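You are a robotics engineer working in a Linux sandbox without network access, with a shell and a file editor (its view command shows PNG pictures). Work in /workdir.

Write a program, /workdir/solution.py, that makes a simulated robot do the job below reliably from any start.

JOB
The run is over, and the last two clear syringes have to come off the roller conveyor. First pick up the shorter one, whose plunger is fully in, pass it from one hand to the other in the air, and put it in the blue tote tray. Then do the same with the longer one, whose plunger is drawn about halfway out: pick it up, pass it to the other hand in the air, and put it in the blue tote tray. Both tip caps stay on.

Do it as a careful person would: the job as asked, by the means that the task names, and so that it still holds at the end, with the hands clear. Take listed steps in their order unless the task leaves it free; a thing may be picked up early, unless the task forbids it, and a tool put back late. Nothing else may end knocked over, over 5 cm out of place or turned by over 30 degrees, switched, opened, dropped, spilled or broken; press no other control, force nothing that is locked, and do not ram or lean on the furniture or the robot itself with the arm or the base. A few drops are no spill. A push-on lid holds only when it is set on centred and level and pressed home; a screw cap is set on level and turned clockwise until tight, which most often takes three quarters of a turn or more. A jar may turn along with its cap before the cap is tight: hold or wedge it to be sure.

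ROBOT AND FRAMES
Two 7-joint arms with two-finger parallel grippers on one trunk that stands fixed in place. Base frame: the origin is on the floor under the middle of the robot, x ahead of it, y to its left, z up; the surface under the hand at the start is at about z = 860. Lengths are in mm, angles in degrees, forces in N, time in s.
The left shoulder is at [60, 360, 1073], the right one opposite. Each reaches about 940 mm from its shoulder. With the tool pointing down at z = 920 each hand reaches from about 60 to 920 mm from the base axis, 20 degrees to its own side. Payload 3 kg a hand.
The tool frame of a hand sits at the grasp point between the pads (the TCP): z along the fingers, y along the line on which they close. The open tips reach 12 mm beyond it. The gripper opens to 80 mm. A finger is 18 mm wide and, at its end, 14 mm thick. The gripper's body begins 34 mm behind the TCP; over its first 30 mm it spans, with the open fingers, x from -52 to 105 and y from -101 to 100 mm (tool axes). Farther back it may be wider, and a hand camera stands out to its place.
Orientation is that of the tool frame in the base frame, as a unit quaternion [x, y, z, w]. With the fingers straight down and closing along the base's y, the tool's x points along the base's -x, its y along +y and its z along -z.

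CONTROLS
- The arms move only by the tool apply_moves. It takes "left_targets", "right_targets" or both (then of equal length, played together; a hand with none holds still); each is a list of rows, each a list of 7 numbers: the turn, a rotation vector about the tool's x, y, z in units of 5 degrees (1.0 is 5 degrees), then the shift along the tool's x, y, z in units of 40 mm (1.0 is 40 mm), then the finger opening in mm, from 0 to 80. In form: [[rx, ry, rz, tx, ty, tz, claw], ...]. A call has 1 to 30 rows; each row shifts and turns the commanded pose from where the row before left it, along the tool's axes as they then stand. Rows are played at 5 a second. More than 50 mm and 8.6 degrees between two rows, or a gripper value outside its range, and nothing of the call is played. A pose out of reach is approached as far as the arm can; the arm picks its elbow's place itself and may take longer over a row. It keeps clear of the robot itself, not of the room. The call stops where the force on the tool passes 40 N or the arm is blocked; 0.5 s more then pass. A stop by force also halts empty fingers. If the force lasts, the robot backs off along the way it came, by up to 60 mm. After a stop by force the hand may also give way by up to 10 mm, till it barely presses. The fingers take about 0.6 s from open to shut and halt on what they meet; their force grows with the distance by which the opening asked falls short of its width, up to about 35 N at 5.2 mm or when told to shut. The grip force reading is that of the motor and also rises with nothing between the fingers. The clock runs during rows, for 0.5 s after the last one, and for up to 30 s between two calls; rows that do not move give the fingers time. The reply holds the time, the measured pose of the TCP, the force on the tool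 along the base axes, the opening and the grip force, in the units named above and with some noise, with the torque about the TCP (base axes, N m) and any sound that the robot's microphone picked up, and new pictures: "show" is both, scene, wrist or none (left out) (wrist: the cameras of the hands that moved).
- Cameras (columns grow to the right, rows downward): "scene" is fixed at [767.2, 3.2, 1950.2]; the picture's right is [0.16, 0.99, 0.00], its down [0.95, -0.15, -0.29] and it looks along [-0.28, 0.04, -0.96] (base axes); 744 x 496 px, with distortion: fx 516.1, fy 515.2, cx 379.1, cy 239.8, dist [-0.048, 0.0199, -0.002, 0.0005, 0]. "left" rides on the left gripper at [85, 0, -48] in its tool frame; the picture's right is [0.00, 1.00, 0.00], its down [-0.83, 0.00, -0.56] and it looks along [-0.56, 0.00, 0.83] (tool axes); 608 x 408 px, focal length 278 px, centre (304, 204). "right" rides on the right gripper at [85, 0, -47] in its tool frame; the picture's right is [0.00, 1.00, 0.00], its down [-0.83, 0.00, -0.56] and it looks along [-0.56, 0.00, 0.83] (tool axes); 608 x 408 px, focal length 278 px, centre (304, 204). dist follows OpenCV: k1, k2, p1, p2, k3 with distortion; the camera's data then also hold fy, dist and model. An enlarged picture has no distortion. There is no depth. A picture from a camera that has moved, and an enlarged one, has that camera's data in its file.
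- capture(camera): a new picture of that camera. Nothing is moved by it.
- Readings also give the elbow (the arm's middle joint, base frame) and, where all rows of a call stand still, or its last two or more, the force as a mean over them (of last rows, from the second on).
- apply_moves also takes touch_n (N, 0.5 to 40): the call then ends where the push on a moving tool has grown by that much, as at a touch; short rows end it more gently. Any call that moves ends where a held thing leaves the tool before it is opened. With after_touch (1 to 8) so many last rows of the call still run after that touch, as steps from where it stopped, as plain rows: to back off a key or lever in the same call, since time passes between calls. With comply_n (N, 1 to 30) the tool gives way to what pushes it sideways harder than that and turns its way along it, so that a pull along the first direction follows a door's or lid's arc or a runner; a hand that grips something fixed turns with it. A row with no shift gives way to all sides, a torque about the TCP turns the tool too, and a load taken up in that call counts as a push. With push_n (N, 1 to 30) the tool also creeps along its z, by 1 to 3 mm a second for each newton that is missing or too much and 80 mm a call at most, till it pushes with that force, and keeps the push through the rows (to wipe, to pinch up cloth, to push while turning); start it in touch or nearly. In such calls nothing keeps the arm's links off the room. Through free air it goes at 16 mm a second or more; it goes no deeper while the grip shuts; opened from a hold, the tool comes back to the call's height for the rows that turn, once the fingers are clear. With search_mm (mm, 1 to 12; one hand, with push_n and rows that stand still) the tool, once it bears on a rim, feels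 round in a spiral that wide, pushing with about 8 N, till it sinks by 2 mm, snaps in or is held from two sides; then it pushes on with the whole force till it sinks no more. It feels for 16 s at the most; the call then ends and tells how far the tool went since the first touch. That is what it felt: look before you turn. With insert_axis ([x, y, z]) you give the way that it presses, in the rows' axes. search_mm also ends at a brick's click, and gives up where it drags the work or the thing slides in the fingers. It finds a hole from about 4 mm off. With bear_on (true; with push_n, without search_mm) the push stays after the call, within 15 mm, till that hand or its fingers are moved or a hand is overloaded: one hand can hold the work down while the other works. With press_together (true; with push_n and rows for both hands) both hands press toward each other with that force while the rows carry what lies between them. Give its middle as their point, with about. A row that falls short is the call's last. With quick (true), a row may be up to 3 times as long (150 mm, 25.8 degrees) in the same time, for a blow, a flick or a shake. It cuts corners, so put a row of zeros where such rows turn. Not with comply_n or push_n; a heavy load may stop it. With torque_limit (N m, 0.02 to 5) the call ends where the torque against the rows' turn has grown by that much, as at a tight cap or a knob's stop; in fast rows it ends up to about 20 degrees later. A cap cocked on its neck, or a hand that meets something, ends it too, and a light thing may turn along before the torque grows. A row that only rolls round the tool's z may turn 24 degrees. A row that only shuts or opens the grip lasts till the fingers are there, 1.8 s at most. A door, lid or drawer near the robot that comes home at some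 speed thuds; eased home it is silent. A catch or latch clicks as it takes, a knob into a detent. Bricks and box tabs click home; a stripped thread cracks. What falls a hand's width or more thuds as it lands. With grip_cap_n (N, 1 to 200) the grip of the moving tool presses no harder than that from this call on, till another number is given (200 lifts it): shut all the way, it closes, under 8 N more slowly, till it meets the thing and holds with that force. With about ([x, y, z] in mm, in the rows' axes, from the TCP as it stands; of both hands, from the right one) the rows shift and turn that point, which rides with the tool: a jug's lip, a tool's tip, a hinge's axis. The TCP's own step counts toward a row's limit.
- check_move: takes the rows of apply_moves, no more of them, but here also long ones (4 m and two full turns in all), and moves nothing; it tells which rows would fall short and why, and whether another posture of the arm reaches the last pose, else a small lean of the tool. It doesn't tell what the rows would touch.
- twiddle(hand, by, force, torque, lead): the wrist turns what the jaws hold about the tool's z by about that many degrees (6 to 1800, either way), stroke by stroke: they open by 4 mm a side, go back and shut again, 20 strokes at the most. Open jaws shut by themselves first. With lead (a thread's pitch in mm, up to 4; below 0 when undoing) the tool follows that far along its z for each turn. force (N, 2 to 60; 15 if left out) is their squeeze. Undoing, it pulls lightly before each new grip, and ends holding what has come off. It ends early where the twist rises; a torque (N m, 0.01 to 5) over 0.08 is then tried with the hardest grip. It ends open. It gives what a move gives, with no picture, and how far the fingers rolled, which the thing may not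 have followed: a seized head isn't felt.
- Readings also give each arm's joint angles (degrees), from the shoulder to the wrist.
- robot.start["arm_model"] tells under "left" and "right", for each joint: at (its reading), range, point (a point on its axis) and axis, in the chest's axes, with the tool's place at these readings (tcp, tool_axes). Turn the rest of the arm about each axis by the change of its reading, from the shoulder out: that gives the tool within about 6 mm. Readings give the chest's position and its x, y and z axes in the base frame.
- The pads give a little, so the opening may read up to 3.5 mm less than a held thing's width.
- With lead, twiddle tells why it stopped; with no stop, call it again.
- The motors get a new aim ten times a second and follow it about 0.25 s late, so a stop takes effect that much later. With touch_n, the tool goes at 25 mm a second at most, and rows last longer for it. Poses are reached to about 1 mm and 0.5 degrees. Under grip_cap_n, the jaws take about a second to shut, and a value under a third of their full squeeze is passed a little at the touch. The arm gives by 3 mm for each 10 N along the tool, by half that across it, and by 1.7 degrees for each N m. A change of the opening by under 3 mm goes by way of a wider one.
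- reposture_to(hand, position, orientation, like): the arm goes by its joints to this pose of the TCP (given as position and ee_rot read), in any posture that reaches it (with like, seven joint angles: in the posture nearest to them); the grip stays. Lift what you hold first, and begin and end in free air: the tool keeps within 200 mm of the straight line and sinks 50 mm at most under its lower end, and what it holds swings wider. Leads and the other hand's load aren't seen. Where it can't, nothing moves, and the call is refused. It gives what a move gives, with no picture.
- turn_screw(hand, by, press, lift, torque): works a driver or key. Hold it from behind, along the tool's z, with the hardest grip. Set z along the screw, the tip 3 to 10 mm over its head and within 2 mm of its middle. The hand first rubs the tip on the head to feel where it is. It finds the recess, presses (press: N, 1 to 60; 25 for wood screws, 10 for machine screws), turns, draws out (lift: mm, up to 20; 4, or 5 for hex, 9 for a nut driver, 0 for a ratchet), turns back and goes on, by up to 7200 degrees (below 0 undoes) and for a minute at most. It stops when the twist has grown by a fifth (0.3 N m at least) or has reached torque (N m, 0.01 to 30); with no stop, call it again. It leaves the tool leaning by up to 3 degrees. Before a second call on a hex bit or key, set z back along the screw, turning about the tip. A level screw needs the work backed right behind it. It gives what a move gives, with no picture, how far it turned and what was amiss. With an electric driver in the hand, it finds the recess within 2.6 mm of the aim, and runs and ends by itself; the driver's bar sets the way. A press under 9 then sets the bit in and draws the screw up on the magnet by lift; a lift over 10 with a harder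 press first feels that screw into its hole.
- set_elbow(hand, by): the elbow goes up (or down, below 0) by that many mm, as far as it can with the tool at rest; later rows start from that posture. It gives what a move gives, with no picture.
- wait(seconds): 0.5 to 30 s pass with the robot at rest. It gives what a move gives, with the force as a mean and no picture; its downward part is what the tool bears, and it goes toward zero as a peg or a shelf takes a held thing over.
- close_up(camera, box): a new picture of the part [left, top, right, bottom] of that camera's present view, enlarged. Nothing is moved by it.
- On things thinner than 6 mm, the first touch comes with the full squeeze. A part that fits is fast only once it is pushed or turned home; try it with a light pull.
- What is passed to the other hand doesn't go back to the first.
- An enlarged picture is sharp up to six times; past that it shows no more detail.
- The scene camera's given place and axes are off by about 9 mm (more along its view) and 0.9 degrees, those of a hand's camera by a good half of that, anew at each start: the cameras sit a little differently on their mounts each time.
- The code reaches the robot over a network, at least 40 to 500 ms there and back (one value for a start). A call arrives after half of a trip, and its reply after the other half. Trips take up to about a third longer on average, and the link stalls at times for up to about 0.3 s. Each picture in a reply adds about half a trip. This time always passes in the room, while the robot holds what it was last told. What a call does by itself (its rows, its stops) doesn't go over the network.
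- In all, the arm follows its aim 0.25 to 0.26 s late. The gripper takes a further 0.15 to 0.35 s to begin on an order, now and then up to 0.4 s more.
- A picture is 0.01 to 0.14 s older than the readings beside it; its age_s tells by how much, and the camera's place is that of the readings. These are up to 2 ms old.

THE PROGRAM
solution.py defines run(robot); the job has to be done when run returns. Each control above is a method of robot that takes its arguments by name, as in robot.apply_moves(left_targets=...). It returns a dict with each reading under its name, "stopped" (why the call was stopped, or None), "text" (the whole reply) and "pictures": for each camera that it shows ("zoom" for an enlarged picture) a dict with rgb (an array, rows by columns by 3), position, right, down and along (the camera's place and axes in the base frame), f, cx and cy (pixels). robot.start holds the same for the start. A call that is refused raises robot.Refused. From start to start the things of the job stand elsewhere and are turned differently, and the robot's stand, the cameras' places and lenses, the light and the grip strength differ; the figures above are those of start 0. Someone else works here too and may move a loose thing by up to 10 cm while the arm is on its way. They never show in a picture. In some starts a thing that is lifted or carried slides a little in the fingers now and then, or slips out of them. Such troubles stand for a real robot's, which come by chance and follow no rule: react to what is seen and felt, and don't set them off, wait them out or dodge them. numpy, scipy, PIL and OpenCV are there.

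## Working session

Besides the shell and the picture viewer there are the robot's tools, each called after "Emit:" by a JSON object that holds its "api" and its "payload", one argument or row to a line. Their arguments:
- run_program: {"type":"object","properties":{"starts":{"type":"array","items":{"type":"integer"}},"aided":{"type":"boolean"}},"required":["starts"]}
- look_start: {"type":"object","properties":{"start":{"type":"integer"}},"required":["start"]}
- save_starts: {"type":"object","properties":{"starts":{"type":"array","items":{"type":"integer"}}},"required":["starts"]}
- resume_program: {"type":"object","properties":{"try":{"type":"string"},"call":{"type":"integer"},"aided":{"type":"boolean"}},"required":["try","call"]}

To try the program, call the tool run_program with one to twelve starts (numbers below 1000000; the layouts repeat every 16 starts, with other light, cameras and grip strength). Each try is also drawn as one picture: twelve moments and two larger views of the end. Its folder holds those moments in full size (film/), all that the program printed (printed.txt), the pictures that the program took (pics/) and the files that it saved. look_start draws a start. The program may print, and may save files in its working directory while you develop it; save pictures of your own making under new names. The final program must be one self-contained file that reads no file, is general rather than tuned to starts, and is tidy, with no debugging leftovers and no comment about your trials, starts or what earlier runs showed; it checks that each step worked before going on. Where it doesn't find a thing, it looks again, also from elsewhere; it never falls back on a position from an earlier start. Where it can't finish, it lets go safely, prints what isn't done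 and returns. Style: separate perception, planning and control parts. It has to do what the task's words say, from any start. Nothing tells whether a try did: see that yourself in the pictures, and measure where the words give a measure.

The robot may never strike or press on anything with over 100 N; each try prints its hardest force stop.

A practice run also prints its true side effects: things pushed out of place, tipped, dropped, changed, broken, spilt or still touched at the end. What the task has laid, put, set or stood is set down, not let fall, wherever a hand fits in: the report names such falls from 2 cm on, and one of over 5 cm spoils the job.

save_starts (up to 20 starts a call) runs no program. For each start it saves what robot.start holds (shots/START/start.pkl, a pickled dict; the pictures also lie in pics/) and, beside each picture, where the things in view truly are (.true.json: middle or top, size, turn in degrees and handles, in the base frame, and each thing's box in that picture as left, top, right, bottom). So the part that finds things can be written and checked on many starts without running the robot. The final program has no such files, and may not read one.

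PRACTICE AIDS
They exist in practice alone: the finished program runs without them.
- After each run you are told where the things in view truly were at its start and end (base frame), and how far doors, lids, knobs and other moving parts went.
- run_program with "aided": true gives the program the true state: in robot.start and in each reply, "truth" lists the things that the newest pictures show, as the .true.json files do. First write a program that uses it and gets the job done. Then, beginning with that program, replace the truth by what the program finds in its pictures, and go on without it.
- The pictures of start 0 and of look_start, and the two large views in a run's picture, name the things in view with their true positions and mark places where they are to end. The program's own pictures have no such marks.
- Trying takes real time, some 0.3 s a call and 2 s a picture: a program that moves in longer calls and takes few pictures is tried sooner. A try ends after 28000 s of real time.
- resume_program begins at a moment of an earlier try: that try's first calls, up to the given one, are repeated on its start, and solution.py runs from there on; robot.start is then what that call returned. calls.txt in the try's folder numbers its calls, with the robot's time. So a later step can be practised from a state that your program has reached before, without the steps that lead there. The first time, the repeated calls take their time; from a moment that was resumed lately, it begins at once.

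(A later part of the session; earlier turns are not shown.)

Emit:
{"api": "run_program", "payload": {
  "starts": [400,401,402,403,404,405]
}}

```text
start 400: the program ran to its end; ended at 219 s after 86 calls; force stops 0; side effects: none; picture: runs/041_start400/film.png
truly, at the start (base frame, mm): syringe middle [735.0, -281.0, 890.0], turned 45.0 degrees; blue tote tray middle [479.0, 257.0, 883.0], turned 58.0 degrees; syringe middle [623.0, -394.0, 890.0], turned -135.0 degrees; tip cap middle [577.0, -347.0, 890.0], turned -135.0 degrees; roller chain middle [606.0, -399.0, 879.0], slid to -0.0 (shut -4.0, open 36.0); syringe plunger middle [663.0, -433.0, 890.0], slid to 35.0 (shut 0.0, open 66.0); tip cap middle [688.0, -234.0, 891.0], turned 45.0 degrees; syringe plunger middle [750.0, -296.0, 890.0], slid to -0.0 (shut 0.0, open 66.0)
truly, at the end (base frame, mm): syringe middle [468.0, 222.0, 875.0], turned -117.0 degrees; blue tote tray middle [479.0, 257.0, 883.0], turned 58.0 degrees; syringe middle [486.0, 288.0, 875.0], turned 57.0 degrees; roller chain middle [606.0, -399.0, 879.0], slid to -0.0 (shut -4.0, open 36.0); tip cap middle [430.0, 323.0, 872.0], turned 57.0 degrees; kitchen scale tare button middle [733.0, 485.0, 879.0], slid to -0.0 (shut 0.0, open 2.0); syringe plunger middle [534.0, 259.0, 878.0], slid to 35.0 (shut 0.0, open 66.0); tip cap middle [413.0, 258.0, 872.0], turned -117.0 degrees; kitchen scale middle [711.0, 385.0, 869.0], turned 135.0 degrees; syringe plunger middle [486.0, 210.0, 876.0], slid to -0.0 (shut 0.0, open 66.0)
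truly, parts that move: roller chain slides from -4 (shut) to 36 (open) mm: -0 at the start, -0 to -0 on the way, -0 at the end; syringe plunger slides from 0 (shut) to 66 (open) mm: 35 at the start, -0 to 35 on the way, -0 at the end; kitchen scale tare button slides from 0 (shut) to 2 (open) mm: -0 at the start, -0 to -0 on the way, -0 at the end; speed dial turns from 0 (shut) to 100 (open) degrees: 50 at the start, 50 to 50 on the way, 50 at the end; conveyor start button slides from 0 (shut) to 4 (open) mm: -0 at the start, -0 to -0 on the way, -0 at the end; conveyor stop button slides from 0 (shut) to 4 (open) mm: -0 at the start, -0 to -0 on the way, -0 at the end; conveyor emergency stop slides from 0 (shut) to 8 (open) mm: 0 at the start, 0 to 0 on the way, 0 at the end; line main switch turns from 0 (shut) to 90 (open) degrees: 90 at the start, 90 to 90 on the way, 90 at the end
The shorter syringe is in the tray, with its cap on.
The longer syringe is in the tray, with its cap on.

start 401: the program ran to its end; ended at 229 s after 86 calls; force stops 0; side effects: none; picture: runs/041_start401/film.png
truly, at the start (base frame, mm): syringe middle [664.0, -351.0, 890.0], turned 45.0 degrees; blue tote tray middle [363.0, 136.0, 883.0], turned -60.0 degrees; syringe middle [553.0, -465.0, 890.0], turned -135.0 degrees; batch card middle [575.0, 104.0, 860.0], turned 139.0 degrees; conveyor emergency stop middle [716.0, 161.0, 951.0], slid to 0.0 (shut 0.0, open 8.0); kitchen scale tare button middle [662.0, 414.0, 879.0], slid to -0.0 (shut 0.0, open 2.0); speed dial middle [773.0, 122.0, 933.0], turned to 50.0 degrees (shut 0.0, open 100.0); kitchen scale middle [640.0, 315.0, 869.0], turned 135.0 degrees; tip cap middle [617.0, -305.0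, 891.0], turned 45.0 degrees
truly, at the end (base frame, mm): syringe middle [382.0, 117.0, 875.0], turned -58.0 degrees; blue tote tray middle [363.0, 136.0, 883.0], turned -60.0 degrees; syringe middle [340.0, 161.0, 875.0], turned 120.0 degrees; roller chain middle [535.0, -470.0, 879.0], slid to -0.0 (shut -4.0, open 36.0); kitchen scale tare button middle [662.0, 414.0, 879.0], slid to -0.0 (shut 0.0, open 2.0); kitchen scale middle [640.0, 315.0, 869.0], turned 135.0 degrees
truly, parts that move: conveyor emergency stop slides from 0 (shut) to 8 (open) mm: 0 at the start, 0 to 0 on the way, 0 at the end; kitchen scale tare button slides from 0 (shut) to 2 (open) mm: -0 at the start, -0 to -0 on the way, -0 at the end; speed dial turns from 0 (shut) to 100 (open) degrees: 50 at the start, 50 to 50 on the way, 50 at the end; roller chain slides from -4 (shut) to 36 (open) mm: -0 at the start, -0 to -0 on the way, -0 at the end; syringe plunger slides from 0 (shut) to 66 (open) mm: 35 at the start, -0 to 35 on the way, 0 at the end; syringe box lid turns from 0 (shut) to 125 (open) degrees: 110.2 at the start, 110.2 to 110.2 on the way, 110.2 at the end; line main switch turns from 0 (shut) to 90 (open) degrees: 90 at the start, 90 to 90 on the way, 90 at the end; counter zero button slides from 0 (shut) to 4 (open) mm: -0 at the start, -0 to -0 on the way, -0 at the end
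The shorter syringe is in the tray, with its cap on.
The longer syringe is in the tray, with its cap on.

start 402: the program ran to its end; ended at 217 s after 87 calls; force stops 0; side effects: none; picture: runs/041_start402/film.png
truly, at the start (base frame, mm): syringe middle [699.0, -387.0, 890.0], turned 45.0 degrees; blue tote tray middle [496.0, 27.0, 882.0], turned -162.0 degrees; syringe middle [588.0, -500.0, 890.0], turned -135.0 degrees; tip cap middle [653.0, -340.0, 891.0], turned 45.0 degrees; batch card middle [728.0, -49.0, 860.0], turned 139.0 degrees; kitchen scale middle [675.0, 279.0, 869.0], turned 135.0 degrees; syringe plunger middle [714.0, -402.0, 890.0], slid to -0.0 (shut 0.0, open 66.0); conveyor emergency stop middle [751.0, 126.0, 951.0], slid to 0.0 (shut 0.0, open 8.0); kitchen scale tare button middle [697.0, 379.0, 879.0], slid to -0.0 (shut 0.0, open 2.0); tip cap middle [541.0, -453.0, 890.0], turned -135.0 degrees; speed dial middle [808.0, 87.0, 933.0], turned to 50.0 degrees (shut 0.0, open 100.0); line main switch middle [816.0, 191.0, 932.0], turned to 90.0 degrees (shut 0.0, open 90.0); roller chain middle [571.0, -505.0, 879.0], slid to -0.0 (shut -4.0, open 36.0); counter zero button middle [857.0, 158.0, 929.0], slid to -0.0 (shut 0.0, open 4.0); syringe plunger middle [628.0, -540.0, 890.0], slid to 35.0 (shut 0.0, open 66.0)
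truly, at the end (base frame, mm): syringe middle [475.0, 7.0, 875.0], turned -160.0 degrees; blue tote tray middle [496.0, 27.0, 882.0], turned -162.0 degrees; syringe middle [526.0, 44.0, 875.0], turned 18.0 degrees; roller chain middle [571.0, -505.0, 879.0], slid to -0.0 (shut -4.0, open 36.0); kitchen scale tare button middle [697.0, 379.0, 879.0], slid to -0.0 (shut 0.0, open 2.0); kitchen scale middle [675.0, 279.0, 869.0], turned 135.0 degrees
truly, parts that move: syringe plunger slides from 0 (shut) to 66 (open) mm: -0 at the start, -0 to 35 on the way, 0 at the end; conveyor emergency stop slides from 0 (shut) to 8 (open) mm: 0 at the start, 0 to 0 on the way, 0 at the end; kitchen scale tare button slides from 0 (shut) to 2 (open) mm: -0 at the start, -0 to -0 on the way, -0 at the end; speed dial turns from 0 (shut) to 100 (open) degrees: 50 at the start, 50 to 50 on the way, 50 at the end; line main switch turns from 0 (shut) to 90 (open) degrees: 90 at the start, 90 to 90 on the way, 90 at the end; roller chain slides from -4 (shut) to 36 (open) mm: -0 at the start, -0 to -0 on the way, -0 at the end; counter zero button slides from 0 (shut) to 4 (open) mm: -0 at the start, -0 to -0 on the way, -0 at the end; conveyor start button slides from 0 (shut) to 4 (open) mm: -0 at the start, -0 to -0 on the way, -0 at the end
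The shorter syringe is in the tray, with its cap on.
The longer syringe is in the tray, with its cap on.

start 403: the program ran to its end; ended at 224 s after 86 calls; force stops 0; side effects: none; picture: runs/041_start403/film.png
truly, at the start (base frame, mm): syringe middle [699.0, -387.0, 890.0], turned 45.0 degrees; blue tote tray middle [520.0, -18.0, 883.0], turned -38.0 degrees; syringe middle [588.0, -500.0, 890.0], turned -135.0 degrees; kitchen scale middle [675.0, 279.0, 869.0], turned 135.0 degrees; conveyor emergency stop middle [751.0, 126.0, 951.0], slid to 0.0 (shut 0.0, open 8.0); kitchen scale tare button middle [697.0, 379.0, 879.0], slid to -0.0 (shut 0.0, open 2.0); tip cap middle [653.0, -340.0, 891.0], turned 45.0 degrees; line main switch middle [816.0, 191.0, 932.0], turned to 90.0 degrees (shut 0.0, open 90.0); tip cap middle [541.0, -453.0, 890.0], turned -135.0 degrees; speed dial middle [808.0, 87.0, 933.0], turned to 50.0 degrees (shut 0.0, open 100.0); counter zero button middle [857.0, 158.0, 929.0], slid to -0.0 (shut 0.0, open 4.0); syringe plunger middle [714.0, -402.0, 890.0], slid to -0.0 (shut 0.0, open 66.0); roller chain middle [571.0, -505.0, 879.0], slid to -0.0 (shut -4.0, open 36.0); jog button middle [887.0, 129.0, 929.0], slid to -0.0 (shut 0.0, open 4.0); batch card middle [711.0, 11.0, 860.0], turned 139.0 degrees; syringe plunger middle [628.0, -540.0, 890.0], slid to 35.0 (shut 0.0, open 66.0)
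truly, at the end (base frame, mm): syringe middle [492.0, -9.0, 875.0], turned 143.0 degrees; blue tote tray middle [520.0, -18.0, 883.0], turned -38.0 degrees; syringe middle [542.0, -37.0, 875.0], turned -39.0 degrees; roller chain middle [571.0, -505.0, 879.0], slid to -0.0 (shut -4.0, open 36.0); kitchen scale tare button middle [697.0, 379.0, 879.0], slid to -0.0 (shut 0.0, open 2.0); kitchen scale middle [675.0, 279.0, 869.0], turned 135.0 degrees
truly, parts that move: conveyor emergency stop slides from 0 (shut) to 8 (open) mm: 0 at the start, 0 to 0 on the way, 0 at the end; kitchen scale tare button slides from 0 (shut) to 2 (open) mm: -0 at the start, -0 to -0 on the way, -0 at the end; line main switch turns from 0 (shut) to 90 (open) degrees: 90 at the start, 90 to 90 on the way, 90 at the end; speed dial turns from 0 (shut) to 100 (open) degrees: 50 at the start, 50 to 50 on the way, 50 at the end; counter zero button slides from 0 (shut) to 4 (open) mm: -0 at the start, -0 to -0 on the way, -0 at the end; syringe plunger slides from 0 (shut) to 66 (open) mm: -0 at the start, -0 to 35 on the way, 0 at the end; roller chain slides from -4 (shut) to 36 (open) mm: -0 at the start, -0 to -0 on the way, -0 at the end; jog button slides from 0 (shut) to 4 (open) mm: -0 at the start, -0 to -0 on the way, -0 at the end
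The shorter syringe is in the tray, with its cap on.
The longer syringe is in the tray, with its cap on.

start 404: the program ran to its end; ended at 255 s after 88 calls; force stops 0; side effects: none; picture: runs/041_start404/film.png
truly, at the start (base frame, mm): syringe middle [699.0, -316.0, 890.0], turned 45.0 degrees; blue tote tray middle [354.0, 233.0, 882.0], turned -24.0 degrees; syringe middle [588.0, -429.0, 890.0], turned -135.0 degrees; batch card middle [574.0, 175.0, 860.0], turned 139.0 degrees; kitchen scale tare button middle [697.0, 450.0, 879.0], slid to -0.0 (shut 0.0, open 2.0); conveyor emergency stop middle [751.0, 197.0, 951.0], slid to 0.0 (shut 0.0, open 8.0); kitchen scale middle [675.0, 350.0, 869.0], turned 135.0 degrees; speed dial middle [808.0, 158.0, 933.0], turned to 50.0 degrees (shut 0.0, open 100.0); tip cap middle [653.0, -269.0, 891.0], turned 45.0 degrees
truly, at the end (base frame, mm): syringe middle [384.0, 234.0, 875.0], turned -22.0 degrees; blue tote tray middle [351.0, 234.0, 882.0], turned -24.0 degrees; syringe middle [331.0, 237.0, 875.0], turned 155.0 degrees; roller chain middle [571.0, -434.0, 879.0], slid to 0.0 (shut -4.0, open 36.0); kitchen scale tare button middle [697.0, 450.0, 879.0], slid to -0.0 (shut 0.0, open 2.0); syringe plunger middle [356.0, 288.0, 878.0], slid to 35.0 (shut 0.0, open 66.0); kitchen scale middle [675.0, 350.0, 869.0], turned 135.0 degrees; syringe plunger middle [393.0, 253.0, 876.0], slid to 0.0 (shut 0.0, open 66.0)
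truly, parts that move: kitchen scale tare button slides from 0 (shut) to 2 (open) mm: -0 at the start, -0 to -0 on the way, -0 at the end; conveyor emergency stop slides from 0 (shut) to 8 (open) mm: 0 at the start, 0 to 0 on the way, 0 at the end; speed dial turns from 0 (shut) to 100 (open) degrees: 50 at the start, 50 to 50 on the way, 50 at the end; roller chain slides from -4 (shut) to 36 (open) mm: -0 at the start, -0 to -0 on the way, 0 at the end; syringe plunger slides from 0 (shut) to 66 (open) mm: 35 at the start, -0 to 35 on the way, 0 at the end; conveyor start button slides from 0 (shut) to 4 (open) mm: -0 at the start, -0 to -0 on the way, -0 at the end; conveyor stop button slides from 0 (shut) to 4 (open) mm: -0 at the start, -0 to -0 on the way, -0 at the end; line main switch turns from 0 (shut) to 90 (open) degrees: 90 at the start, 90 to 90 on the way, 90 at the end
The shorter syringe is in the tray, with its cap on.
The longer syringe is in the tray, with its cap on.

start 405: the program ran to its end; ended at 237 s after 86 calls; force stops 0; side effects: none; picture: runs/041_start405/film.png
truly, at the start (base frame, mm): syringe middle [664.0, -281.0, 890.0], turned 45.0 degrees; blue tote tray middle [404.0, 181.0, 882.0], turned -99.0 degrees; syringe middle [553.0, -394.0, 890.0], turned -135.0 degrees; conveyor emergency stop middle [716.0, 232.0, 951.0], slid to 0.0 (shut 0.0, open 8.0); batch card middle [675.0, 117.0, 860.0], turned 139.0 degrees; tip cap middle [617.0, -234.0, 891.0], turned 45.0 degrees; kitchen scale middle [640.0, 385.0, 869.0], turned 135.0 degrees; speed dial middle [773.0, 193.0, 933.0], turned to 50.0 degrees (shut 0.0, open 100.0); kitchen scale tare button middle [662.0, 485.0, 879.0], slid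 to -0.0 (shut 0.0, open 2.0)
truly, at the end (base frame, mm): syringe middle [413.0, 155.0, 875.0], turned -97.0 degrees; blue tote tray middle [405.0, 180.0, 882.0], turned -99.0 degrees; syringe middle [405.0, 211.0, 875.0], turned 80.0 degrees; roller chain middle [535.0, -399.0, 879.0], slid to -0.0 (shut -4.0, open 36.0); kitchen scale tare button middle [662.0, 485.0, 879.0], slid to -0.0 (shut 0.0, open 2.0); kitchen scale middle [640.0, 385.0, 869.0], turned 135.0 degrees; syringe plunger middle [460.0, 202.0, 878.0], slid to 35.0 (shut 0.0, open 66.0); conveyor emergency stop middle [716.0, 232.0, 951.0], slid to 0.0 (shut 0.0, open 8.0)
truly, parts that move: conveyor emergency stop slides from 0 (shut) to 8 (open) mm: 0 at the start, 0 to 0 on the way, 0 at the end; speed dial turns from 0 (shut) to 100 (open) degrees: 50 at the start, 50 to 50 on the way, 50 at the end; kitchen scale tare button slides from 0 (shut) to 2 (open) mm: -0 at the start, -0 to -0 on the way, -0 at the end; syringe plunger slides from 0 (shut) to 66 (open) mm: 35 at the start, -0 to 35 on the way, 35 at the end; roller chain slides from -4 (shut) to 36 (open) mm: -0 at the start, -0 to -0 on the way, -0 at the end; conveyor start button slides from 0 (shut) to 4 (open) mm: -0 at the start, -0 to -0 on the way, -0 at the end; line main switch turns from 0 (shut) to 90 (open) degrees: 90 at the start, 90 to 90 on the way, 90 at the end; counter zero button slides from 0 (shut) to 4 (open) mm: -0 at the start, -0 to -0 on the way, -0 at the end
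The shorter syringe is in the tray, with its cap on.
The longer syringe is in the tray, with its cap on.
```

View /workdir/runs/041_start404/film.png

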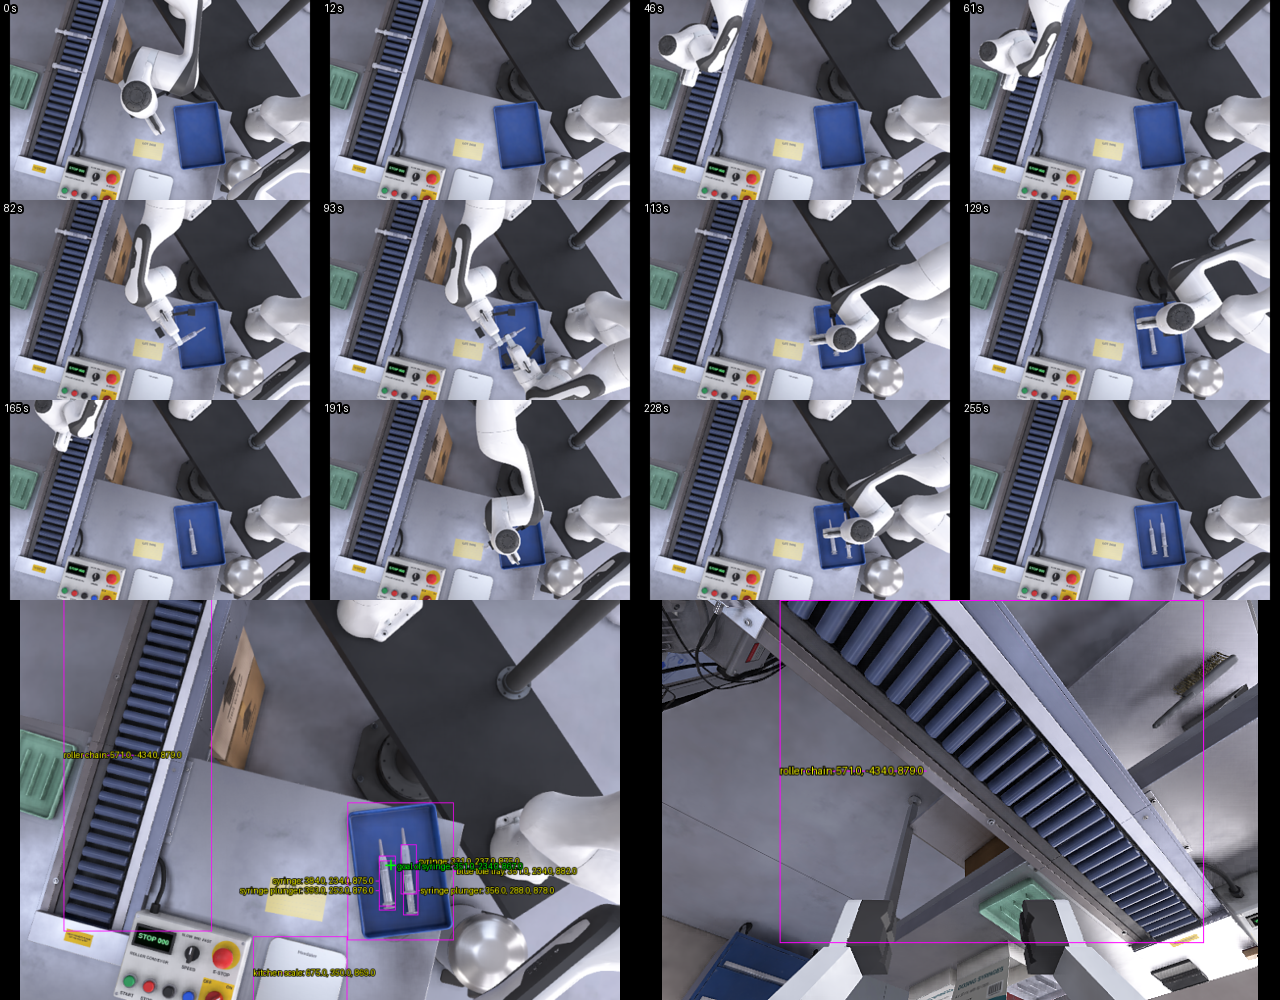

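```bash
cd /workdir; cut -c1-220 runs/041_start404/calls.txt | sed -n 30,95p; ls runs/041_start404 runs/041_start404/film
```

```text
30 89.2 s apply_moves
31 91.3 s apply_moves
32 93.2 s apply_moves
33 95.6 s apply_moves
34 99.5 s reposture_to
35 103.3 s apply_moves
36 106.5 s apply_moves
37 107.7 s apply_moves
38 111.3 s apply_moves
39 112.5 s apply_moves
40 117.6 s apply_moves
41 122.2 s apply_moves
42 124.1 s apply_moves
43 127.2 s apply_moves
44 129.2 s apply_moves
45 130.3 s apply_moves
46 134.5 s reposture_to
47 137.1 s reposture_to
48 138.9 s apply_moves
49 140.1 s apply_moves
50 154.4 s apply_moves
51 156.9 s apply_moves
52 158.1 s apply_moves
53 160.0 s apply_moves
54 164.4 s apply_moves
55 167.5 s apply_moves
56 169.3 s apply_moves
57 170.9 s apply_moves
58 172.4 s apply_moves
59 175.5 s apply_moves
60 177.1 s apply_moves
61 179.9 s apply_moves
62 181.0 s apply_moves
63 184.8 s apply_moves
64 190.4 s apply_moves
65 192.4 s reposture_to
66 193.6 s apply_moves
67 197.9 s apply_moves
68 201.8 s apply_moves
69 203.5 s apply_moves
70 205.5 s apply_moves
71 207.7 s apply_moves
72 209.7 s apply_moves
73 212.0 s apply_moves
74 216.0 s reposture_to
75 219.8 s apply_moves
76 223.1 s apply_moves
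77 224.3 s apply_moves
78 228.0 s apply_moves
79 229.3 s apply_moves
80 234.5 s apply_moves
81 236.3 s apply_moves
82 237.8 s apply_moves
83 242.2 s apply_moves
84 244.2 s apply_moves
85 247.2 s apply_moves
86 249.2 s apply_moves
87 250.4 s apply_moves
88 254.7 s reposture_to
runs/041_start404:
calls.txt
film
film.png
pics
printed.txt
solution.py

runs/041_start404/film:
00_0s.png
01_12s.png
02_46s.png
03_61s.png
04_82s.png
05_93s.png
06_113s.png
07_129s.png
08_165s.png
09_191s.png
10_228s.png
11_255s.png
```

Emit:
{"api": "run_program", "payload": {
  "starts": [406,407,408,409,410,411]
}}

```text
start 406: the program ran to its end; ended at 237 s after 86 calls; force stops 0; side effects: none; picture: runs/042_start406/film.png
truly, at the start (base frame, mm): syringe middle [321.0, -668.0, 890.0], turned 0.0 degrees; blue tote tray middle [443.0, -262.0, 883.0], turned -119.0 degrees; syringe middle [163.0, -669.0, 890.0], turned -180.0 degrees; tip cap middle [321.0, -602.0, 891.0], turned 0.0 degrees; syringe plunger middle [321.0, -689.0, 890.0], slid to -0.0 (shut 0.0, open 66.0); tip cap middle [162.0, -603.0, 890.0], turned -180.0 degrees; roller chain middle [147.0, -660.0, 879.0], slid to -0.0 (shut -4.0, open 36.0); batch card middle [580.0, -263.0, 860.0], turned 94.0 degrees; syringe plunger middle [163.0, -725.0, 890.0], slid to 35.0 (shut 0.0, open 66.0); kitchen scale middle [775.0, -180.0, 869.0], turned 90.0 degrees; speed dial middle [733.0, -410.0, 933.0], turned to 50.0 degrees (shut 0.0, open 100.0); conveyor emergency stop middle [720.0, -342.0, 951.0], slid to 0.0 (shut 0.0, open 8.0)
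truly, at the end (base frame, mm): syringe middle [440.0, -289.0, 875.0], turned -117.0 degrees; blue tote tray middle [443.0, -262.0, 883.0], turned -119.0 degrees; syringe middle [456.0, -228.0, 875.0], turned 60.0 degrees; syringe plunger middle [458.0, -299.0, 876.0], slid to 0.0 (shut 0.0, open 66.0); speed dial middle [733.0, -410.0, 933.0], turned to 50.0 degrees (shut 0.0, open 100.0); conveyor emergency stop middle [720.0, -342.0, 951.0], slid to 0.0 (shut 0.0, open 8.0); syringe plunger middle [505.0, -255.0, 878.0], slid to 35.0 (shut 0.0, open 66.0); tip cap middle [382.0, -258.0, 872.0], turned -117.0 degrees; batch card middle [580.0, -263.0, 860.0], turned 94.0 degrees; conveyor start button middle [818.0, -520.0, 929.0], slid to -0.0 (shut 0.0, open 4.0); conveyor stop button middle [818.0, -478.0, 929.0], slid to -0.0 (shut 0.0, open 4.0); jog button middle [818.0, -436.0, 929.0], slid to -0.0 (shut 0.0, open 4.0)
truly, parts that move: syringe plunger slides from 0 (shut) to 66 (open) mm: -0 at the start, -0 to 35 on the way, 35 at the end; roller chain slides from -4 (shut) to 36 (open) mm: -0 at the start, -0 to -0 on the way, -0 at the end; speed dial turns from 0 (shut) to 100 (open) degrees: 50 at the start, 50 to 50 on the way, 50 at the end; conveyor emergency stop slides from 0 (shut) to 8 (open) mm: 0 at the start, 0 to 0 on the way, 0 at the end; conveyor start button slides from 0 (shut) to 4 (open) mm: -0 at the start, -0 to -0 on the way, -0 at the end; conveyor stop button slides from 0 (shut) to 4 (open) mm: -0 at the start, -0 to -0 on the way, -0 at the end; jog button slides from 0 (shut) to 4 (open) mm: -0 at the start, -0 to -0 on the way, -0 at the end; line main switch turns from 0 (shut) to 90 (open) degrees: 90 at the start, 90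 to 90 on the way, 90 at the end
The shorter syringe is in the tray, with its cap on.
The longer syringe is in the tray, with its cap on.

start 407: the program ran to its end; ended at 220 s after 90 calls; force stops 0; side effects: none; picture: runs/042_start407/film.png
truly, at the start (base frame, mm): syringe middle [664.0, -281.0, 890.0], turned 45.0 degrees; blue tote tray middle [529.0, 78.0, 883.0], turned 39.0 degrees; syringe middle [553.0, -394.0, 890.0], turned -135.0 degrees; tip cap middle [617.0, -234.0, 891.0], turned 45.0 degrees; syringe plunger middle [679.0, -296.0, 890.0], slid to -0.0 (shut 0.0, open 66.0); conveyor emergency stop middle [716.0, 232.0, 951.0], slid to 0.0 (shut 0.0, open 8.0); tip cap middle [506.0, -347.0, 890.0], turned -135.0 degrees; batch card middle [576.0, 174.0, 860.0], turned 139.0 degrees; kitchen scale middle [640.0, 385.0, 869.0], turned 135.0 degrees; roller chain middle [535.0, -399.0, 879.0], slid to -0.0 (shut -4.0, open 36.0); line main switch middle [781.0, 297.0, 932.0], turned to 90.0 degrees (shut 0.0, open 90.0); speed dial middle [773.0, 193.0, 933.0], turned to 50.0 degrees (shut 0.0, open 100.0); syringe plunger middle [592.0, -433.0, 890.0], slid to 35.0 (shut 0.0, open 66.0); kitchen scale tare button middle [662.0, 485.0, 879.0], slid to -0.0 (shut 0.0, open 2.0); counter zero button middle [822.0, 264.0, 929.0], slid to -0.0 (shut 0.0, open 4.0)
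truly, at the end (base frame, mm): syringe middle [517.0, 52.0, 875.0], turned -140.0 degrees; blue tote tray middle [530.0, 78.0, 883.0], turned 39.0 degrees; syringe middle [550.0, 101.0, 875.0], turned 40.0 degrees; roller chain middle [535.0, -399.0, 879.0], slid to -0.0 (shut -4.0, open 36.0); kitchen scale tare button middle [662.0, 485.0, 879.0], slid to -0.0 (shut 0.0, open 2.0); kitchen scale middle [640.0, 385.0, 869.0], turned 135.0 degrees; conveyor emergency stop middle [716.0, 232.0, 951.0], slid to 0.0 (shut 0.0, open 8.0)
truly, parts that move: syringe plunger slides from 0 (shut) to 66 (open) mm: -0 at the start, -0 to 35 on the way, 0 at the end; conveyor emergency stop slides from 0 (shut) to 8 (open) mm: 0 at the start, 0 to 0 on the way, 0 at the end; roller chain slides from -4 (shut) to 36 (open) mm: -0 at the start, -0 to -0 on the way, -0 at the end; line main switch turns from 0 (shut) to 90 (open) degrees: 90 at the start, 90 to 90 on the way, 90 at the end; speed dial turns from 0 (shut) to 100 (open) degrees: 50 at the start, 50 to 50 on the way, 50 at the end; kitchen scale tare button slides from 0 (shut) to 2 (open) mm: -0 at the start, -0 to -0 on the way, -0 at the end; counter zero button slides from 0 (shut) to 4 (open) mm: -0 at the start, -0 to -0 on the way, -0 at the end; conveyor start button slides from 0 (shut) to 4 (open) mm: -0 at the start, -0 to -0 on the way, -0 at the end
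The shorter syringe is in the tray, with its cap on.
The longer syringe is in the tray, with its cap on.

start 408: the program ran to its end; ended at 222 s after 89 calls; force stops 0; side effects: none; picture: runs/042_start408/film.png
truly, at the start (base frame, mm): syringe middle [664.0, -351.0, 890.0], turned 45.0 degrees; blue tote tray middle [501.0, -19.0, 883.0], turned -49.0 degrees; syringe middle [553.0, -465.0, 890.0], turned -135.0 degrees; conveyor emergency stop middle [716.0, 161.0, 951.0], slid to 0.0 (shut 0.0, open 8.0); tip cap middle [617.0, -305.0, 891.0], turned 45.0 degrees; tip cap middle [506.0, -418.0, 890.0], turned -135.0 degrees; line main switch middle [781.0, 226.0, 932.0], turned to 90.0 degrees (shut 0.0, open 90.0); speed dial middle [773.0, 122.0, 933.0], turned to 50.0 degrees (shut 0.0, open 100.0); kitchen scale middle [640.0, 315.0, 869.0], turned 135.0 degrees; syringe plunger middle [679.0, -366.0, 890.0], slid to -0.0 (shut 0.0, open 66.0); roller chain middle [535.0, -470.0, 879.0], slid to -0.0 (shut -4.0, open 36.0); batch card middle [596.0, 83.0, 860.0], turned 139.0 degrees; counter zero button middle [822.0, 194.0, 929.0], slid to -0.0 (shut 0.0, open 4.0); syringe plunger middle [592.0, -504.0, 890.0], slid to 35.0 (shut 0.0, open 66.0); jog button middle [851.0, 164.0, 929.0], slid to -0.0 (shut 0.0, open 4.0); kitchen scale tare button middle [662.0, 414.0, 879.0], slid to -0.0 (shut 0.0, open 2.0)
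truly, at the end (base frame, mm): syringe middle [526.0, -35.0, 875.0], turned -47.0 degrees; blue tote tray middle [501.0, -19.0, 883.0], turned -49.0 degrees; syringe middle [480.0, -5.0, 875.0], turned 130.0 degrees; roller chain middle [535.0, -470.0, 879.0], slid to -0.0 (shut -4.0, open 36.0); kitchen scale middle [640.0, 315.0, 869.0], turned 135.0 degrees
truly, parts that move: conveyor emergency stop slides from 0 (shut) to 8 (open) mm: 0 at the start, 0 to 0 on the way, 0 at the end; line main switch turns from 0 (shut) to 90 (open) degrees: 90 at the start, 90 to 90 on the way, 90 at the end; speed dial turns from 0 (shut) to 100 (open) degrees: 50 at the start, 50 to 50 on the way, 50 at the end; syringe plunger slides from 0 (shut) to 66 (open) mm: -0 at the start, -0 to 35 on the way, 0 at the end; roller chain slides from -4 (shut) to 36 (open) mm: -0 at the start, -0 to -0 on the way, -0 at the end; counter zero button slides from 0 (shut) to 4 (open) mm: -0 at the start, -0 to -0 on the way, -0 at the end; jog button slides from 0 (shut) to 4 (open) mm: -0 at the start, -0 to -0 on the way, -0 at the end; kitchen scale tare button slides from 0 (shut) to 2 (open) mm: -0 at the start, -0 to -0 on the way, -0 at the end
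The shorter syringe is in the tray, with its cap on.
The longer syringe is in the tray, with its cap on.

start 409: the program ran to its end; ended at 249 s after 86 calls; force stops 0; side effects: none; picture: runs/042_start409/film.png
truly, at the start (base frame, mm): syringe middle [770.0, -316.0, 890.0], turned 45.0 degrees; blue tote tray middle [554.0, 79.0, 883.0], turned 149.0 degrees; syringe middle [659.0, -429.0, 890.0], turned -135.0 degrees; tip cap middle [612.0, -383.0, 890.0], turned -135.0 degrees; tip cap middle [723.0, -269.0, 891.0], turned 45.0 degrees; batch card middle [644.0, 176.0, 860.0], turned 139.0 degrees; roller chain middle [641.0, -434.0, 879.0], slid to -0.0 (shut -4.0, open 36.0); syringe plunger middle [785.0, -331.0, 890.0], slid to -0.0 (shut 0.0, open 66.0); kitchen scale middle [746.0, 350.0, 869.0], turned 135.0 degrees; conveyor emergency stop middle [822.0, 197.0, 951.0], slid to 0.0 (shut 0.0, open 8.0); syringe plunger middle [698.0, -469.0, 890.0], slid to 35.0 (shut 0.0, open 66.0)
truly, at the end (base frame, mm): syringe middle [581.0, 77.0, 875.0], turned -28.0 degrees; blue tote tray middle [554.0, 79.0, 883.0], turned 149.0 degrees; syringe middle [520.0, 89.0, 875.0], turned 150.0 degrees; roller chain middle [641.0, -434.0, 879.0], slid to -0.0 (shut -4.0, open 36.0); kitchen scale tare button middle [768.0, 450.0, 879.0], slid to -0.0 (shut 0.0, open 2.0)
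truly, parts that move: roller chain slides from -4 (shut) to 36 (open) mm: -0 at the start, -0 to -0 on the way, -0 at the end; syringe plunger slides from 0 (shut) to 66 (open) mm: -0 at the start, -0 to 35 on the way, 0 at the end; conveyor emergency stop slides from 0 (shut) to 8 (open) mm: 0 at the start, 0 to 0 on the way, 0 at the end; kitchen scale tare button slides from 0 (shut) to 2 (open) mm: -0 at the start, -0 to -0 on the way, -0 at the end; speed dial turns from 0 (shut) to 100 (open) degrees: 50 at the start, 50 to 50 on the way, 50 at the end; line main switch turns from 0 (shut) to 90 (open) degrees: 90 at the start, 90 to 90 on the way, 90 at the end; counter zero button slides from 0 (shut) to 4 (open) mm: -0 at the start, -0 to -0 on the way, -0 at the end; jog button slides from 0 (shut) to 4 (open) mm: -0 at the start, -0 to -0 on the way, -0 at the end
The shorter syringe is in the tray, with its cap on.
The longer syringe is in the tray, with its cap on.

start 410: the program ran to its end; ended at 218 s after 86 calls; force stops 0; side effects: none; picture: runs/042_start410/film.png
truly, at the start (base frame, mm): syringe middle [699.0, -316.0, 890.0], turned 45.0 degrees; blue tote tray middle [419.0, 202.0, 882.0], turned -42.0 degrees; syringe middle [588.0, -429.0, 890.0], turned -135.0 degrees; tip cap middle [541.0, -383.0, 890.0], turned -135.0 degrees; roller chain middle [571.0, -434.0, 879.0], slid to -0.0 (shut -4.0, open 36.0); syringe plunger middle [628.0, -469.0, 890.0], slid to 35.0 (shut 0.0, open 66.0); kitchen scale middle [675.0, 350.0, 869.0], turned 135.0 degrees; tip cap middle [653.0, -269.0, 891.0], turned 45.0 degrees; syringe plunger middle [714.0, -331.0, 890.0], slid to -0.0 (shut 0.0, open 66.0); kitchen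 scale tare button middle [697.0, 450.0, 879.0], slid to -0.0 (shut 0.0, open 2.0); conveyor emergency stop middle [751.0, 197.0, 951.0], slid to 0.0 (shut 0.0, open 8.0)
truly, at the end (base frame, mm): syringe middle [447.0, 188.0, 875.0], turned -40.0 degrees; blue tote tray middle [419.0, 202.0, 882.0], turned -42.0 degrees; syringe middle [391.0, 217.0, 875.0], turned 138.0 degrees; roller chain middle [571.0, -434.0, 879.0], slid to 0.0 (shut -4.0, open 36.0); kitchen scale tare button middle [697.0, 450.0, 879.0], slid to -0.0 (shut 0.0, open 2.0); syringe plunger middle [428.0, 259.0, 878.0], slid to 35.0 (shut 0.0, open 66.0); kitchen scale middle [675.0, 350.0, 869.0], turned 135.0 degrees; syringe plunger middle [461.0, 204.0, 876.0], slid to 0.0 (shut 0.0, open 66.0)
truly, parts that move: roller chain slides from -4 (shut) to 36 (open) mm: -0 at the start, -0 to -0 on the way, 0 at the end; syringe plunger slides from 0 (shut) to 66 (open) mm: 35 at the start, -0 to 35 on the way, 0 at the end; kitchen scale tare button slides from 0 (shut) to 2 (open) mm: -0 at the start, -0 to -0 on the way, -0 at the end; conveyor emergency stop slides from 0 (shut) to 8 (open) mm: 0 at the start, 0 to 0 on the way, 0 at the end; syringe box lid turns from 0 (shut) to 125 (open) degrees: 110.2 at the start, 110.2 to 110.2 on the way, 110.2 at the end; speed dial turns from 0 (shut) to 100 (open) degrees: 50 at the start, 50 to 50 on the way, 50 at the end; conveyor start button slides from 0 (shut) to 4 (open) mm: -0 at the start, -0 to -0 on the way, -0 at the end; conveyor stop button slides from 0 (shut) to 4 (open) mm: -0 at the start, -0 to -0 on the way, -0 at the end
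The shorter syringe is in the tray, with its cap on.
The longer syringe is in the tray, with its cap on.

start 411: the program ran to its end; ended at 214 s after 89 calls; force stops 0; side effects: none; picture: runs/042_start411/film.png
truly, at the start (base frame, mm): syringe middle [735.0, -281.0, 890.0], turned 45.0 degrees; blue tote tray middle [388.0, 214.0, 882.0], turned 26.0 degrees; syringe middle [623.0, -394.0, 890.0], turned -135.0 degrees; batch card middle [652.0, 168.0, 860.0], turned 139.0 degrees; conveyor emergency stop middle [786.0, 232.0, 951.0], slid to 0.0 (shut 0.0, open 8.0); speed dial middle [844.0, 193.0, 933.0], turned to 50.0 degrees (shut 0.0, open 100.0); tip cap middle [688.0, -234.0, 891.0], turned 45.0 degrees; kitchen scale tare button middle [733.0, 485.0, 879.0], slid to -0.0 (shut 0.0, open 2.0)
truly, at the end (base frame, mm): syringe middle [366.0, 194.0, 875.0], turned -152.0 degrees; blue tote tray middle [389.0, 215.0, 882.0], turned 26.0 degrees; syringe middle [414.0, 234.0, 875.0], turned 26.0 degrees; roller chain middle [606.0, -399.0, 879.0], slid to -0.0 (shut -4.0, open 36.0); tip cap middle [384.0, 293.0, 872.0], turned 26.0 degrees; kitchen scale tare button middle [733.0, 485.0, 879.0], slid to -0.0 (shut 0.0, open 2.0); kitchen scale middle [711.0, 385.0, 869.0], turned 135.0 degrees; tip cap middle [337.0, 253.0, 872.0], turned -152.0 degrees
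truly, parts that move: conveyor emergency stop slides from 0 (shut) to 8 (open) mm: 0 at the start, 0 to 0 on the way, 0 at the end; speed dial turns from 0 (shut) to 100 (open) degrees: 50 at the start, 50 to 50 on the way, 50 at the end; kitchen scale tare button slides from 0 (shut) to 2 (open) mm: -0 at the start, -0 to -0 on the way, -0 at the end; roller chain slides from -4 (shut) to 36 (open) mm: -0 at the start, -0 to -0 on the way, -0 at the end; syringe plunger slides from 0 (shut) to 66 (open) mm: 35 at the start, -0 to 35 on the way, 0 at the end; syringe box lid turns from 0 (shut) to 125 (open) degrees: 110.2 at the start, 110.2 to 110.2 on the way, 110.2 at the end; line main switch turns from 0 (shut) to 90 (open) degrees: 90 at the start, 90 to 90 on the way, 90 at the end
The shorter syringe is in the tray, with its cap on.
The longer syringe is in the tray, with its cap on.
```

Emit:
{"api": "run_program", "payload": {
  "starts": [412,413,414,415]
}}

```text
start 412: the program ran to its end; ended at 226 s after 86 calls; force stops 0; side effects: none; picture: runs/043_start412/film.png
truly, at the start (base frame, mm): syringe middle [735.0, -281.0, 890.0], turned 45.0 degrees; blue tote tray middle [429.0, 172.0, 882.0], turned -142.0 degrees; syringe middle [623.0, -394.0, 890.0], turned -135.0 degrees; tip cap middle [688.0, -234.0, 891.0], turned 45.0 degrees; conveyor emergency stop middle [786.0, 232.0, 951.0], slid to 0.0 (shut 0.0, open 8.0); batch card middle [619.0, 202.0, 860.0], turned 139.0 degrees; kitchen scale tare button middle [733.0, 485.0, 879.0], slid to -0.0 (shut 0.0, open 2.0); kitchen scale middle [711.0, 385.0, 869.0], turned 135.0 degrees; speed dial middle [844.0, 193.0, 933.0], turned to 50.0 degrees (shut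 0.0, open 100.0); syringe plunger middle [750.0, -296.0, 890.0], slid to -0.0 (shut 0.0, open 66.0); tip cap middle [577.0, -347.0, 890.0], turned -135.0 degrees
truly, at the end (base frame, mm): syringe middle [411.0, 146.0, 875.0], turned -141.0 degrees; blue tote tray middle [429.0, 172.0, 882.0], turned -142.0 degrees; syringe middle [447.0, 193.0, 875.0], turned 38.0 degrees; roller chain middle [606.0, -399.0, 879.0], slid to -0.0 (shut -4.0, open 36.0); kitchen scale tare button middle [733.0, 485.0, 879.0], slid to -0.0 (shut 0.0, open 2.0); kitchen scale middle [711.0, 385.0, 869.0], turned 135.0 degrees; tip cap middle [406.0, 245.0, 872.0], turned 38.0 degrees
truly, parts that move: conveyor emergency stop slides from 0 (shut) to 8 (open) mm: 0 at the start, 0 to 0 on the way, 0 at the end; kitchen scale tare button slides from 0 (shut) to 2 (open) mm: -0 at the start, -0 to -0 on the way, -0 at the end; speed dial turns from 0 (shut) to 100 (open) degrees: 50 at the start, 50 to 50 on the way, 50 at the end; syringe plunger slides from 0 (shut) to 66 (open) mm: -0 at the start, -0 to 35 on the way, 0 at the end; roller chain slides from -4 (shut) to 36 (open) mm: -0 at the start, -0 to -0 on the way, -0 at the end; line main switch turns from 0 (shut) to 90 (open) degrees: 90 at the start, 90 to 90 on the way, 90 at the end
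The shorter syringe is in the tray, with its cap on.
The longer syringe is in the tray, with its cap on.

start 413: the program ran to its end; ended at 254 s after 87 calls; force stops 0; side effects: none; picture: runs/043_start413/film.png
truly, at the start (base frame, mm): syringe middle [699.0, -316.0, 890.0], turned 45.0 degrees; blue tote tray middle [610.0, -56.0, 883.0], turned 128.0 degrees; syringe middle [588.0, -429.0, 890.0], turned -135.0 degrees; tip cap middle [653.0, -269.0, 891.0], turned 45.0 degrees; conveyor emergency stop middle [751.0, 197.0, 951.0], slid to 0.0 (shut 0.0, open 8.0); tip cap middle [541.0, -383.0, 890.0], turned -135.0 degrees; syringe plunger middle [714.0, -331.0, 890.0], slid to -0.0 (shut 0.0, open 66.0); roller chain middle [571.0, -434.0, 879.0], slid to -0.0 (shut -4.0, open 36.0); speed dial middle [808.0, 158.0, 933.0], turned to 50.0 degrees (shut 0.0, open 100.0); syringe plunger middle [628.0, -469.0, 890.0], slid to 35.0 (shut 0.0, open 66.0); line main switch middle [816.0, 262.0, 932.0], turned to 90.0 degrees (shut 0.0, open 90.0); counter zero button middle [857.0, 229.0, 929.0], slid to -0.0 (shut 0.0, open 4.0); jog button middle [887.0, 199.0, 929.0], slid to -0.0 (shut 0.0, open 4.0); batch card middle [713.0, 83.0, 860.0], turned 139.0 degrees; kitchen scale middle [675.0, 350.0, 869.0], turned 135.0 degrees; conveyor stop button middle [916.0, 170.0, 929.0], slid to -0.0 (shut 0.0, open 4.0)
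truly, at the end (base frame, mm): syringe middle [632.0, -73.0, 875.0], turned -51.0 degrees; blue tote tray middle [610.0, -56.0, 883.0], turned 128.0 degrees; syringe middle [587.0, -38.0, 875.0], turned 129.0 degrees; roller chain middle [571.0, -434.0, 879.0], slid to 0.0 (shut -4.0, open 36.0); kitchen scale tare button middle [697.0, 450.0, 879.0], slid to -0.0 (shut 0.0, open 2.0); kitchen scale middle [675.0, 350.0, 869.0], turned 135.0 degrees
truly, parts that move: conveyor emergency stop slides from 0 (shut) to 8 (open) mm: 0 at the start, 0 to 0 on the way, 0 at the end; syringe plunger slides from 0 (shut) to 66 (open) mm: -0 at the start, -0 to 35 on the way, 0 at the end; roller chain slides from -4 (shut) to 36 (open) mm: -0 at the start, -0 to -0 on the way, 0 at the end; speed dial turns from 0 (shut) to 100 (open) degrees: 50 at the start, 50 to 50 on the way, 50 at the end; line main switch turns from 0 (shut) to 90 (open) degrees: 90 at the start, 90 to 90 on the way, 90 at the end; counter zero button slides from 0 (shut) to 4 (open) mm: -0 at the start, -0 to -0 on the way, -0 at the end; jog button slides from 0 (shut) to 4 (open) mm: -0 at the start, -0 to -0 on the way, -0 at the end; conveyor stop button slides from 0 (shut) to 4 (open) mm: -0 at the start, -0 to -0 on the way, -0 at the end
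The shorter syringe is in the tray, with its cap on.
The longer syringe is in the tray, with its cap on.

start 414: the program ran to its end; ended at 223 s after 86 calls; force stops 0; side effects: none; picture: runs/043_start414/film.png
truly, at the start (base frame, mm): syringe middle [664.0, -351.0, 890.0], turned 45.0 degrees; blue tote tray middle [348.0, 177.0, 882.0], turned 88.0 degrees; syringe middle [553.0, -465.0, 890.0], turned -135.0 degrees; conveyor emergency stop middle [716.0, 161.0, 951.0], slid to 0.0 (shut 0.0, open 8.0); speed dial middle [773.0, 122.0, 933.0], turned to 50.0 degrees (shut 0.0, open 100.0); batch card middle [696.0, -17.0, 860.0], turned 139.0 degrees; kitchen scale tare button middle [662.0, 414.0, 879.0], slid to -0.0 (shut 0.0, open 2.0); kitchen scale middle [640.0, 315.0, 869.0], turned 135.0 degrees; line main switch middle [781.0, 226.0, 932.0], turned to 90.0 degrees (shut 0.0, open 90.0); counter zero button middle [822.0, 194.0, 929.0], slid to -0.0 (shut 0.0, open 4.0)
truly, at the end (base frame, mm): syringe middle [358.0, 150.0, 875.0], turned -90.0 degrees; blue tote tray middle [348.0, 175.0, 882.0], turned 88.0 degrees; syringe middle [350.0, 204.0, 875.0], turned 88.0 degrees; roller chain middle [535.0, -470.0, 879.0], slid to -0.0 (shut -4.0, open 36.0); kitchen scale tare button middle [662.0, 414.0, 879.0], slid to -0.0 (shut 0.0, open 2.0); kitchen scale middle [640.0, 315.0, 869.0], turned 135.0 degrees
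truly, parts that move: conveyor emergency stop slides from 0 (shut) to 8 (open) mm: 0 at the start, 0 to 0 on the way, 0 at the end; speed dial turns from 0 (shut) to 100 (open) degrees: 50 at the start, 50 to 50 on the way, 50 at the end; kitchen scale tare button slides from 0 (shut) to 2 (open) mm: -0 at the start, -0 to -0 on the way, -0 at the end; line main switch turns from 0 (shut) to 90 (open) degrees: 90 at the start, 90 to 90 on the way, 90 at the end; counter zero button slides from 0 (shut) to 4 (open) mm: -0 at the start, -0 to -0 on the way, -0 at the end; roller chain slides from -4 (shut) to 36 (open) mm: -0 at the start, -0 to -0 on the way, -0 at the end; syringe plunger slides from 0 (shut) to 66 (open) mm: 35 at the start, -0 to 35 on the way, 0 at the end; conveyor start button slides from 0 (shut) to 4 (open) mm: -0 at the start, -0 to -0 on the way, -0 at the end
The shorter syringe is in the tray, with its cap on.
The longer syringe is in the tray, with its cap on.

start 415: the program ran to its end; ended at 220 s after 86 calls; force stops 0; side effects: none; picture: runs/043_start415/film.png
truly, at the start (base frame, mm): syringe middle [735.0, -281.0, 890.0], turned 45.0 degrees; blue tote tray middle [361.0, 269.0, 882.0], turned -127.0 degrees; syringe middle [623.0, -394.0, 890.0], turned -135.0 degrees; tip cap middle [577.0, -347.0, 890.0], turned -135.0 degrees; roller chain middle [606.0, -399.0, 879.0], slid to -0.0 (shut -4.0, open 36.0); syringe plunger middle [663.0, -433.0, 890.0], slid to 35.0 (shut 0.0, open 66.0); batch card middle [602.0, 218.0, 860.0], turned 139.0 degrees; tip cap middle [688.0, -234.0, 891.0], turned 45.0 degrees; syringe plunger middle [750.0, -296.0, 890.0], slid to -0.0 (shut 0.0, open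 66.0); kitchen scale middle [711.0, 385.0, 869.0], turned 135.0 degrees
truly, at the end (base frame, mm): syringe middle [352.0, 244.0, 875.0], turned -125.0 degrees; blue tote tray middle [361.0, 269.0, 882.0], turned -127.0 degrees; syringe middle [373.0, 303.0, 875.0], turned 53.0 degrees; roller chain middle [606.0, -399.0, 879.0], slid to -0.0 (shut -4.0, open 36.0); tip cap middle [320.0, 342.0, 872.0], turned 53.0 degrees; syringe plunger middle [418.0, 270.0, 878.0], slid to 35.0 (shut 0.0, open 66.0); kitchen scale tare button middle [733.0, 485.0, 879.0], slid to -0.0 (shut 0.0, open 2.0); kitchen scale middle [711.0, 385.0, 869.0], turned 135.0 degrees; tip cap middle [298.0, 283.0, 872.0], turned -125.0 degrees; syringe plunger middle [369.0, 232.0, 876.0], slid to 0.0 (shut 0.0, open 66.0)
truly, parts that move: roller chain slides from -4 (shut) to 36 (open) mm: -0 at the start, -0 to -0 on the way, -0 at the end; syringe plunger slides from 0 (shut) to 66 (open) mm: 35 at the start, -0 to 35 on the way, 0 at the end; kitchen scale tare button slides from 0 (shut) to 2 (open) mm: -0 at the start, -0 to -0 on the way, -0 at the end; speed dial turns from 0 (shut) to 100 (open) degrees: 50 at the start, 50 to 50 on the way, 50 at the end; conveyor emergency stop slides from 0 (shut) to 8 (open) mm: 0 at the start, 0 to 0 on the way, 0 at the end; line main switch turns from 0 (shut) to 90 (open) degrees: 90 at the start, 90 to 90 on the way, 90 at the end
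The shorter syringe is in the tray, with its cap on.
The longer syringe is in the tray, with its cap on.
```

```bash
cd /workdir; ls runs/043_start412/pics | tail -8; python - <<'E'
import glob,cv2,numpy as np
tiles=[]
for r in sorted(glob.glob('runs/04[123]_start4*')):
    ps=sorted(glob.glob(r+'/pics/*_left.png'))
    im=cv2.imread(ps[-1])
    im=im[10:330,104:504]
    cv2.putText(im,r[-3:],(5,20),0,0.7,(0,255,255),2)
    tiles.append(im)
rows=[np.hstack(tiles[i:i+4]) for i in range(0,16,4)]
cv2.imwrite('/tmp/ends.png',np.vstack(rows))
E
for r in runs/04[123]_start4*; do cmp -s $r/solution.py solution.py && echo -n "same " || echo -n "DIFF "; done
```

```text
085_right.json
085_right.png
098_left.json
098_left.png
100_left.json
100_left.png
108_left.json
108_left.png
same same same same same same same same same same same same same same same same 
```

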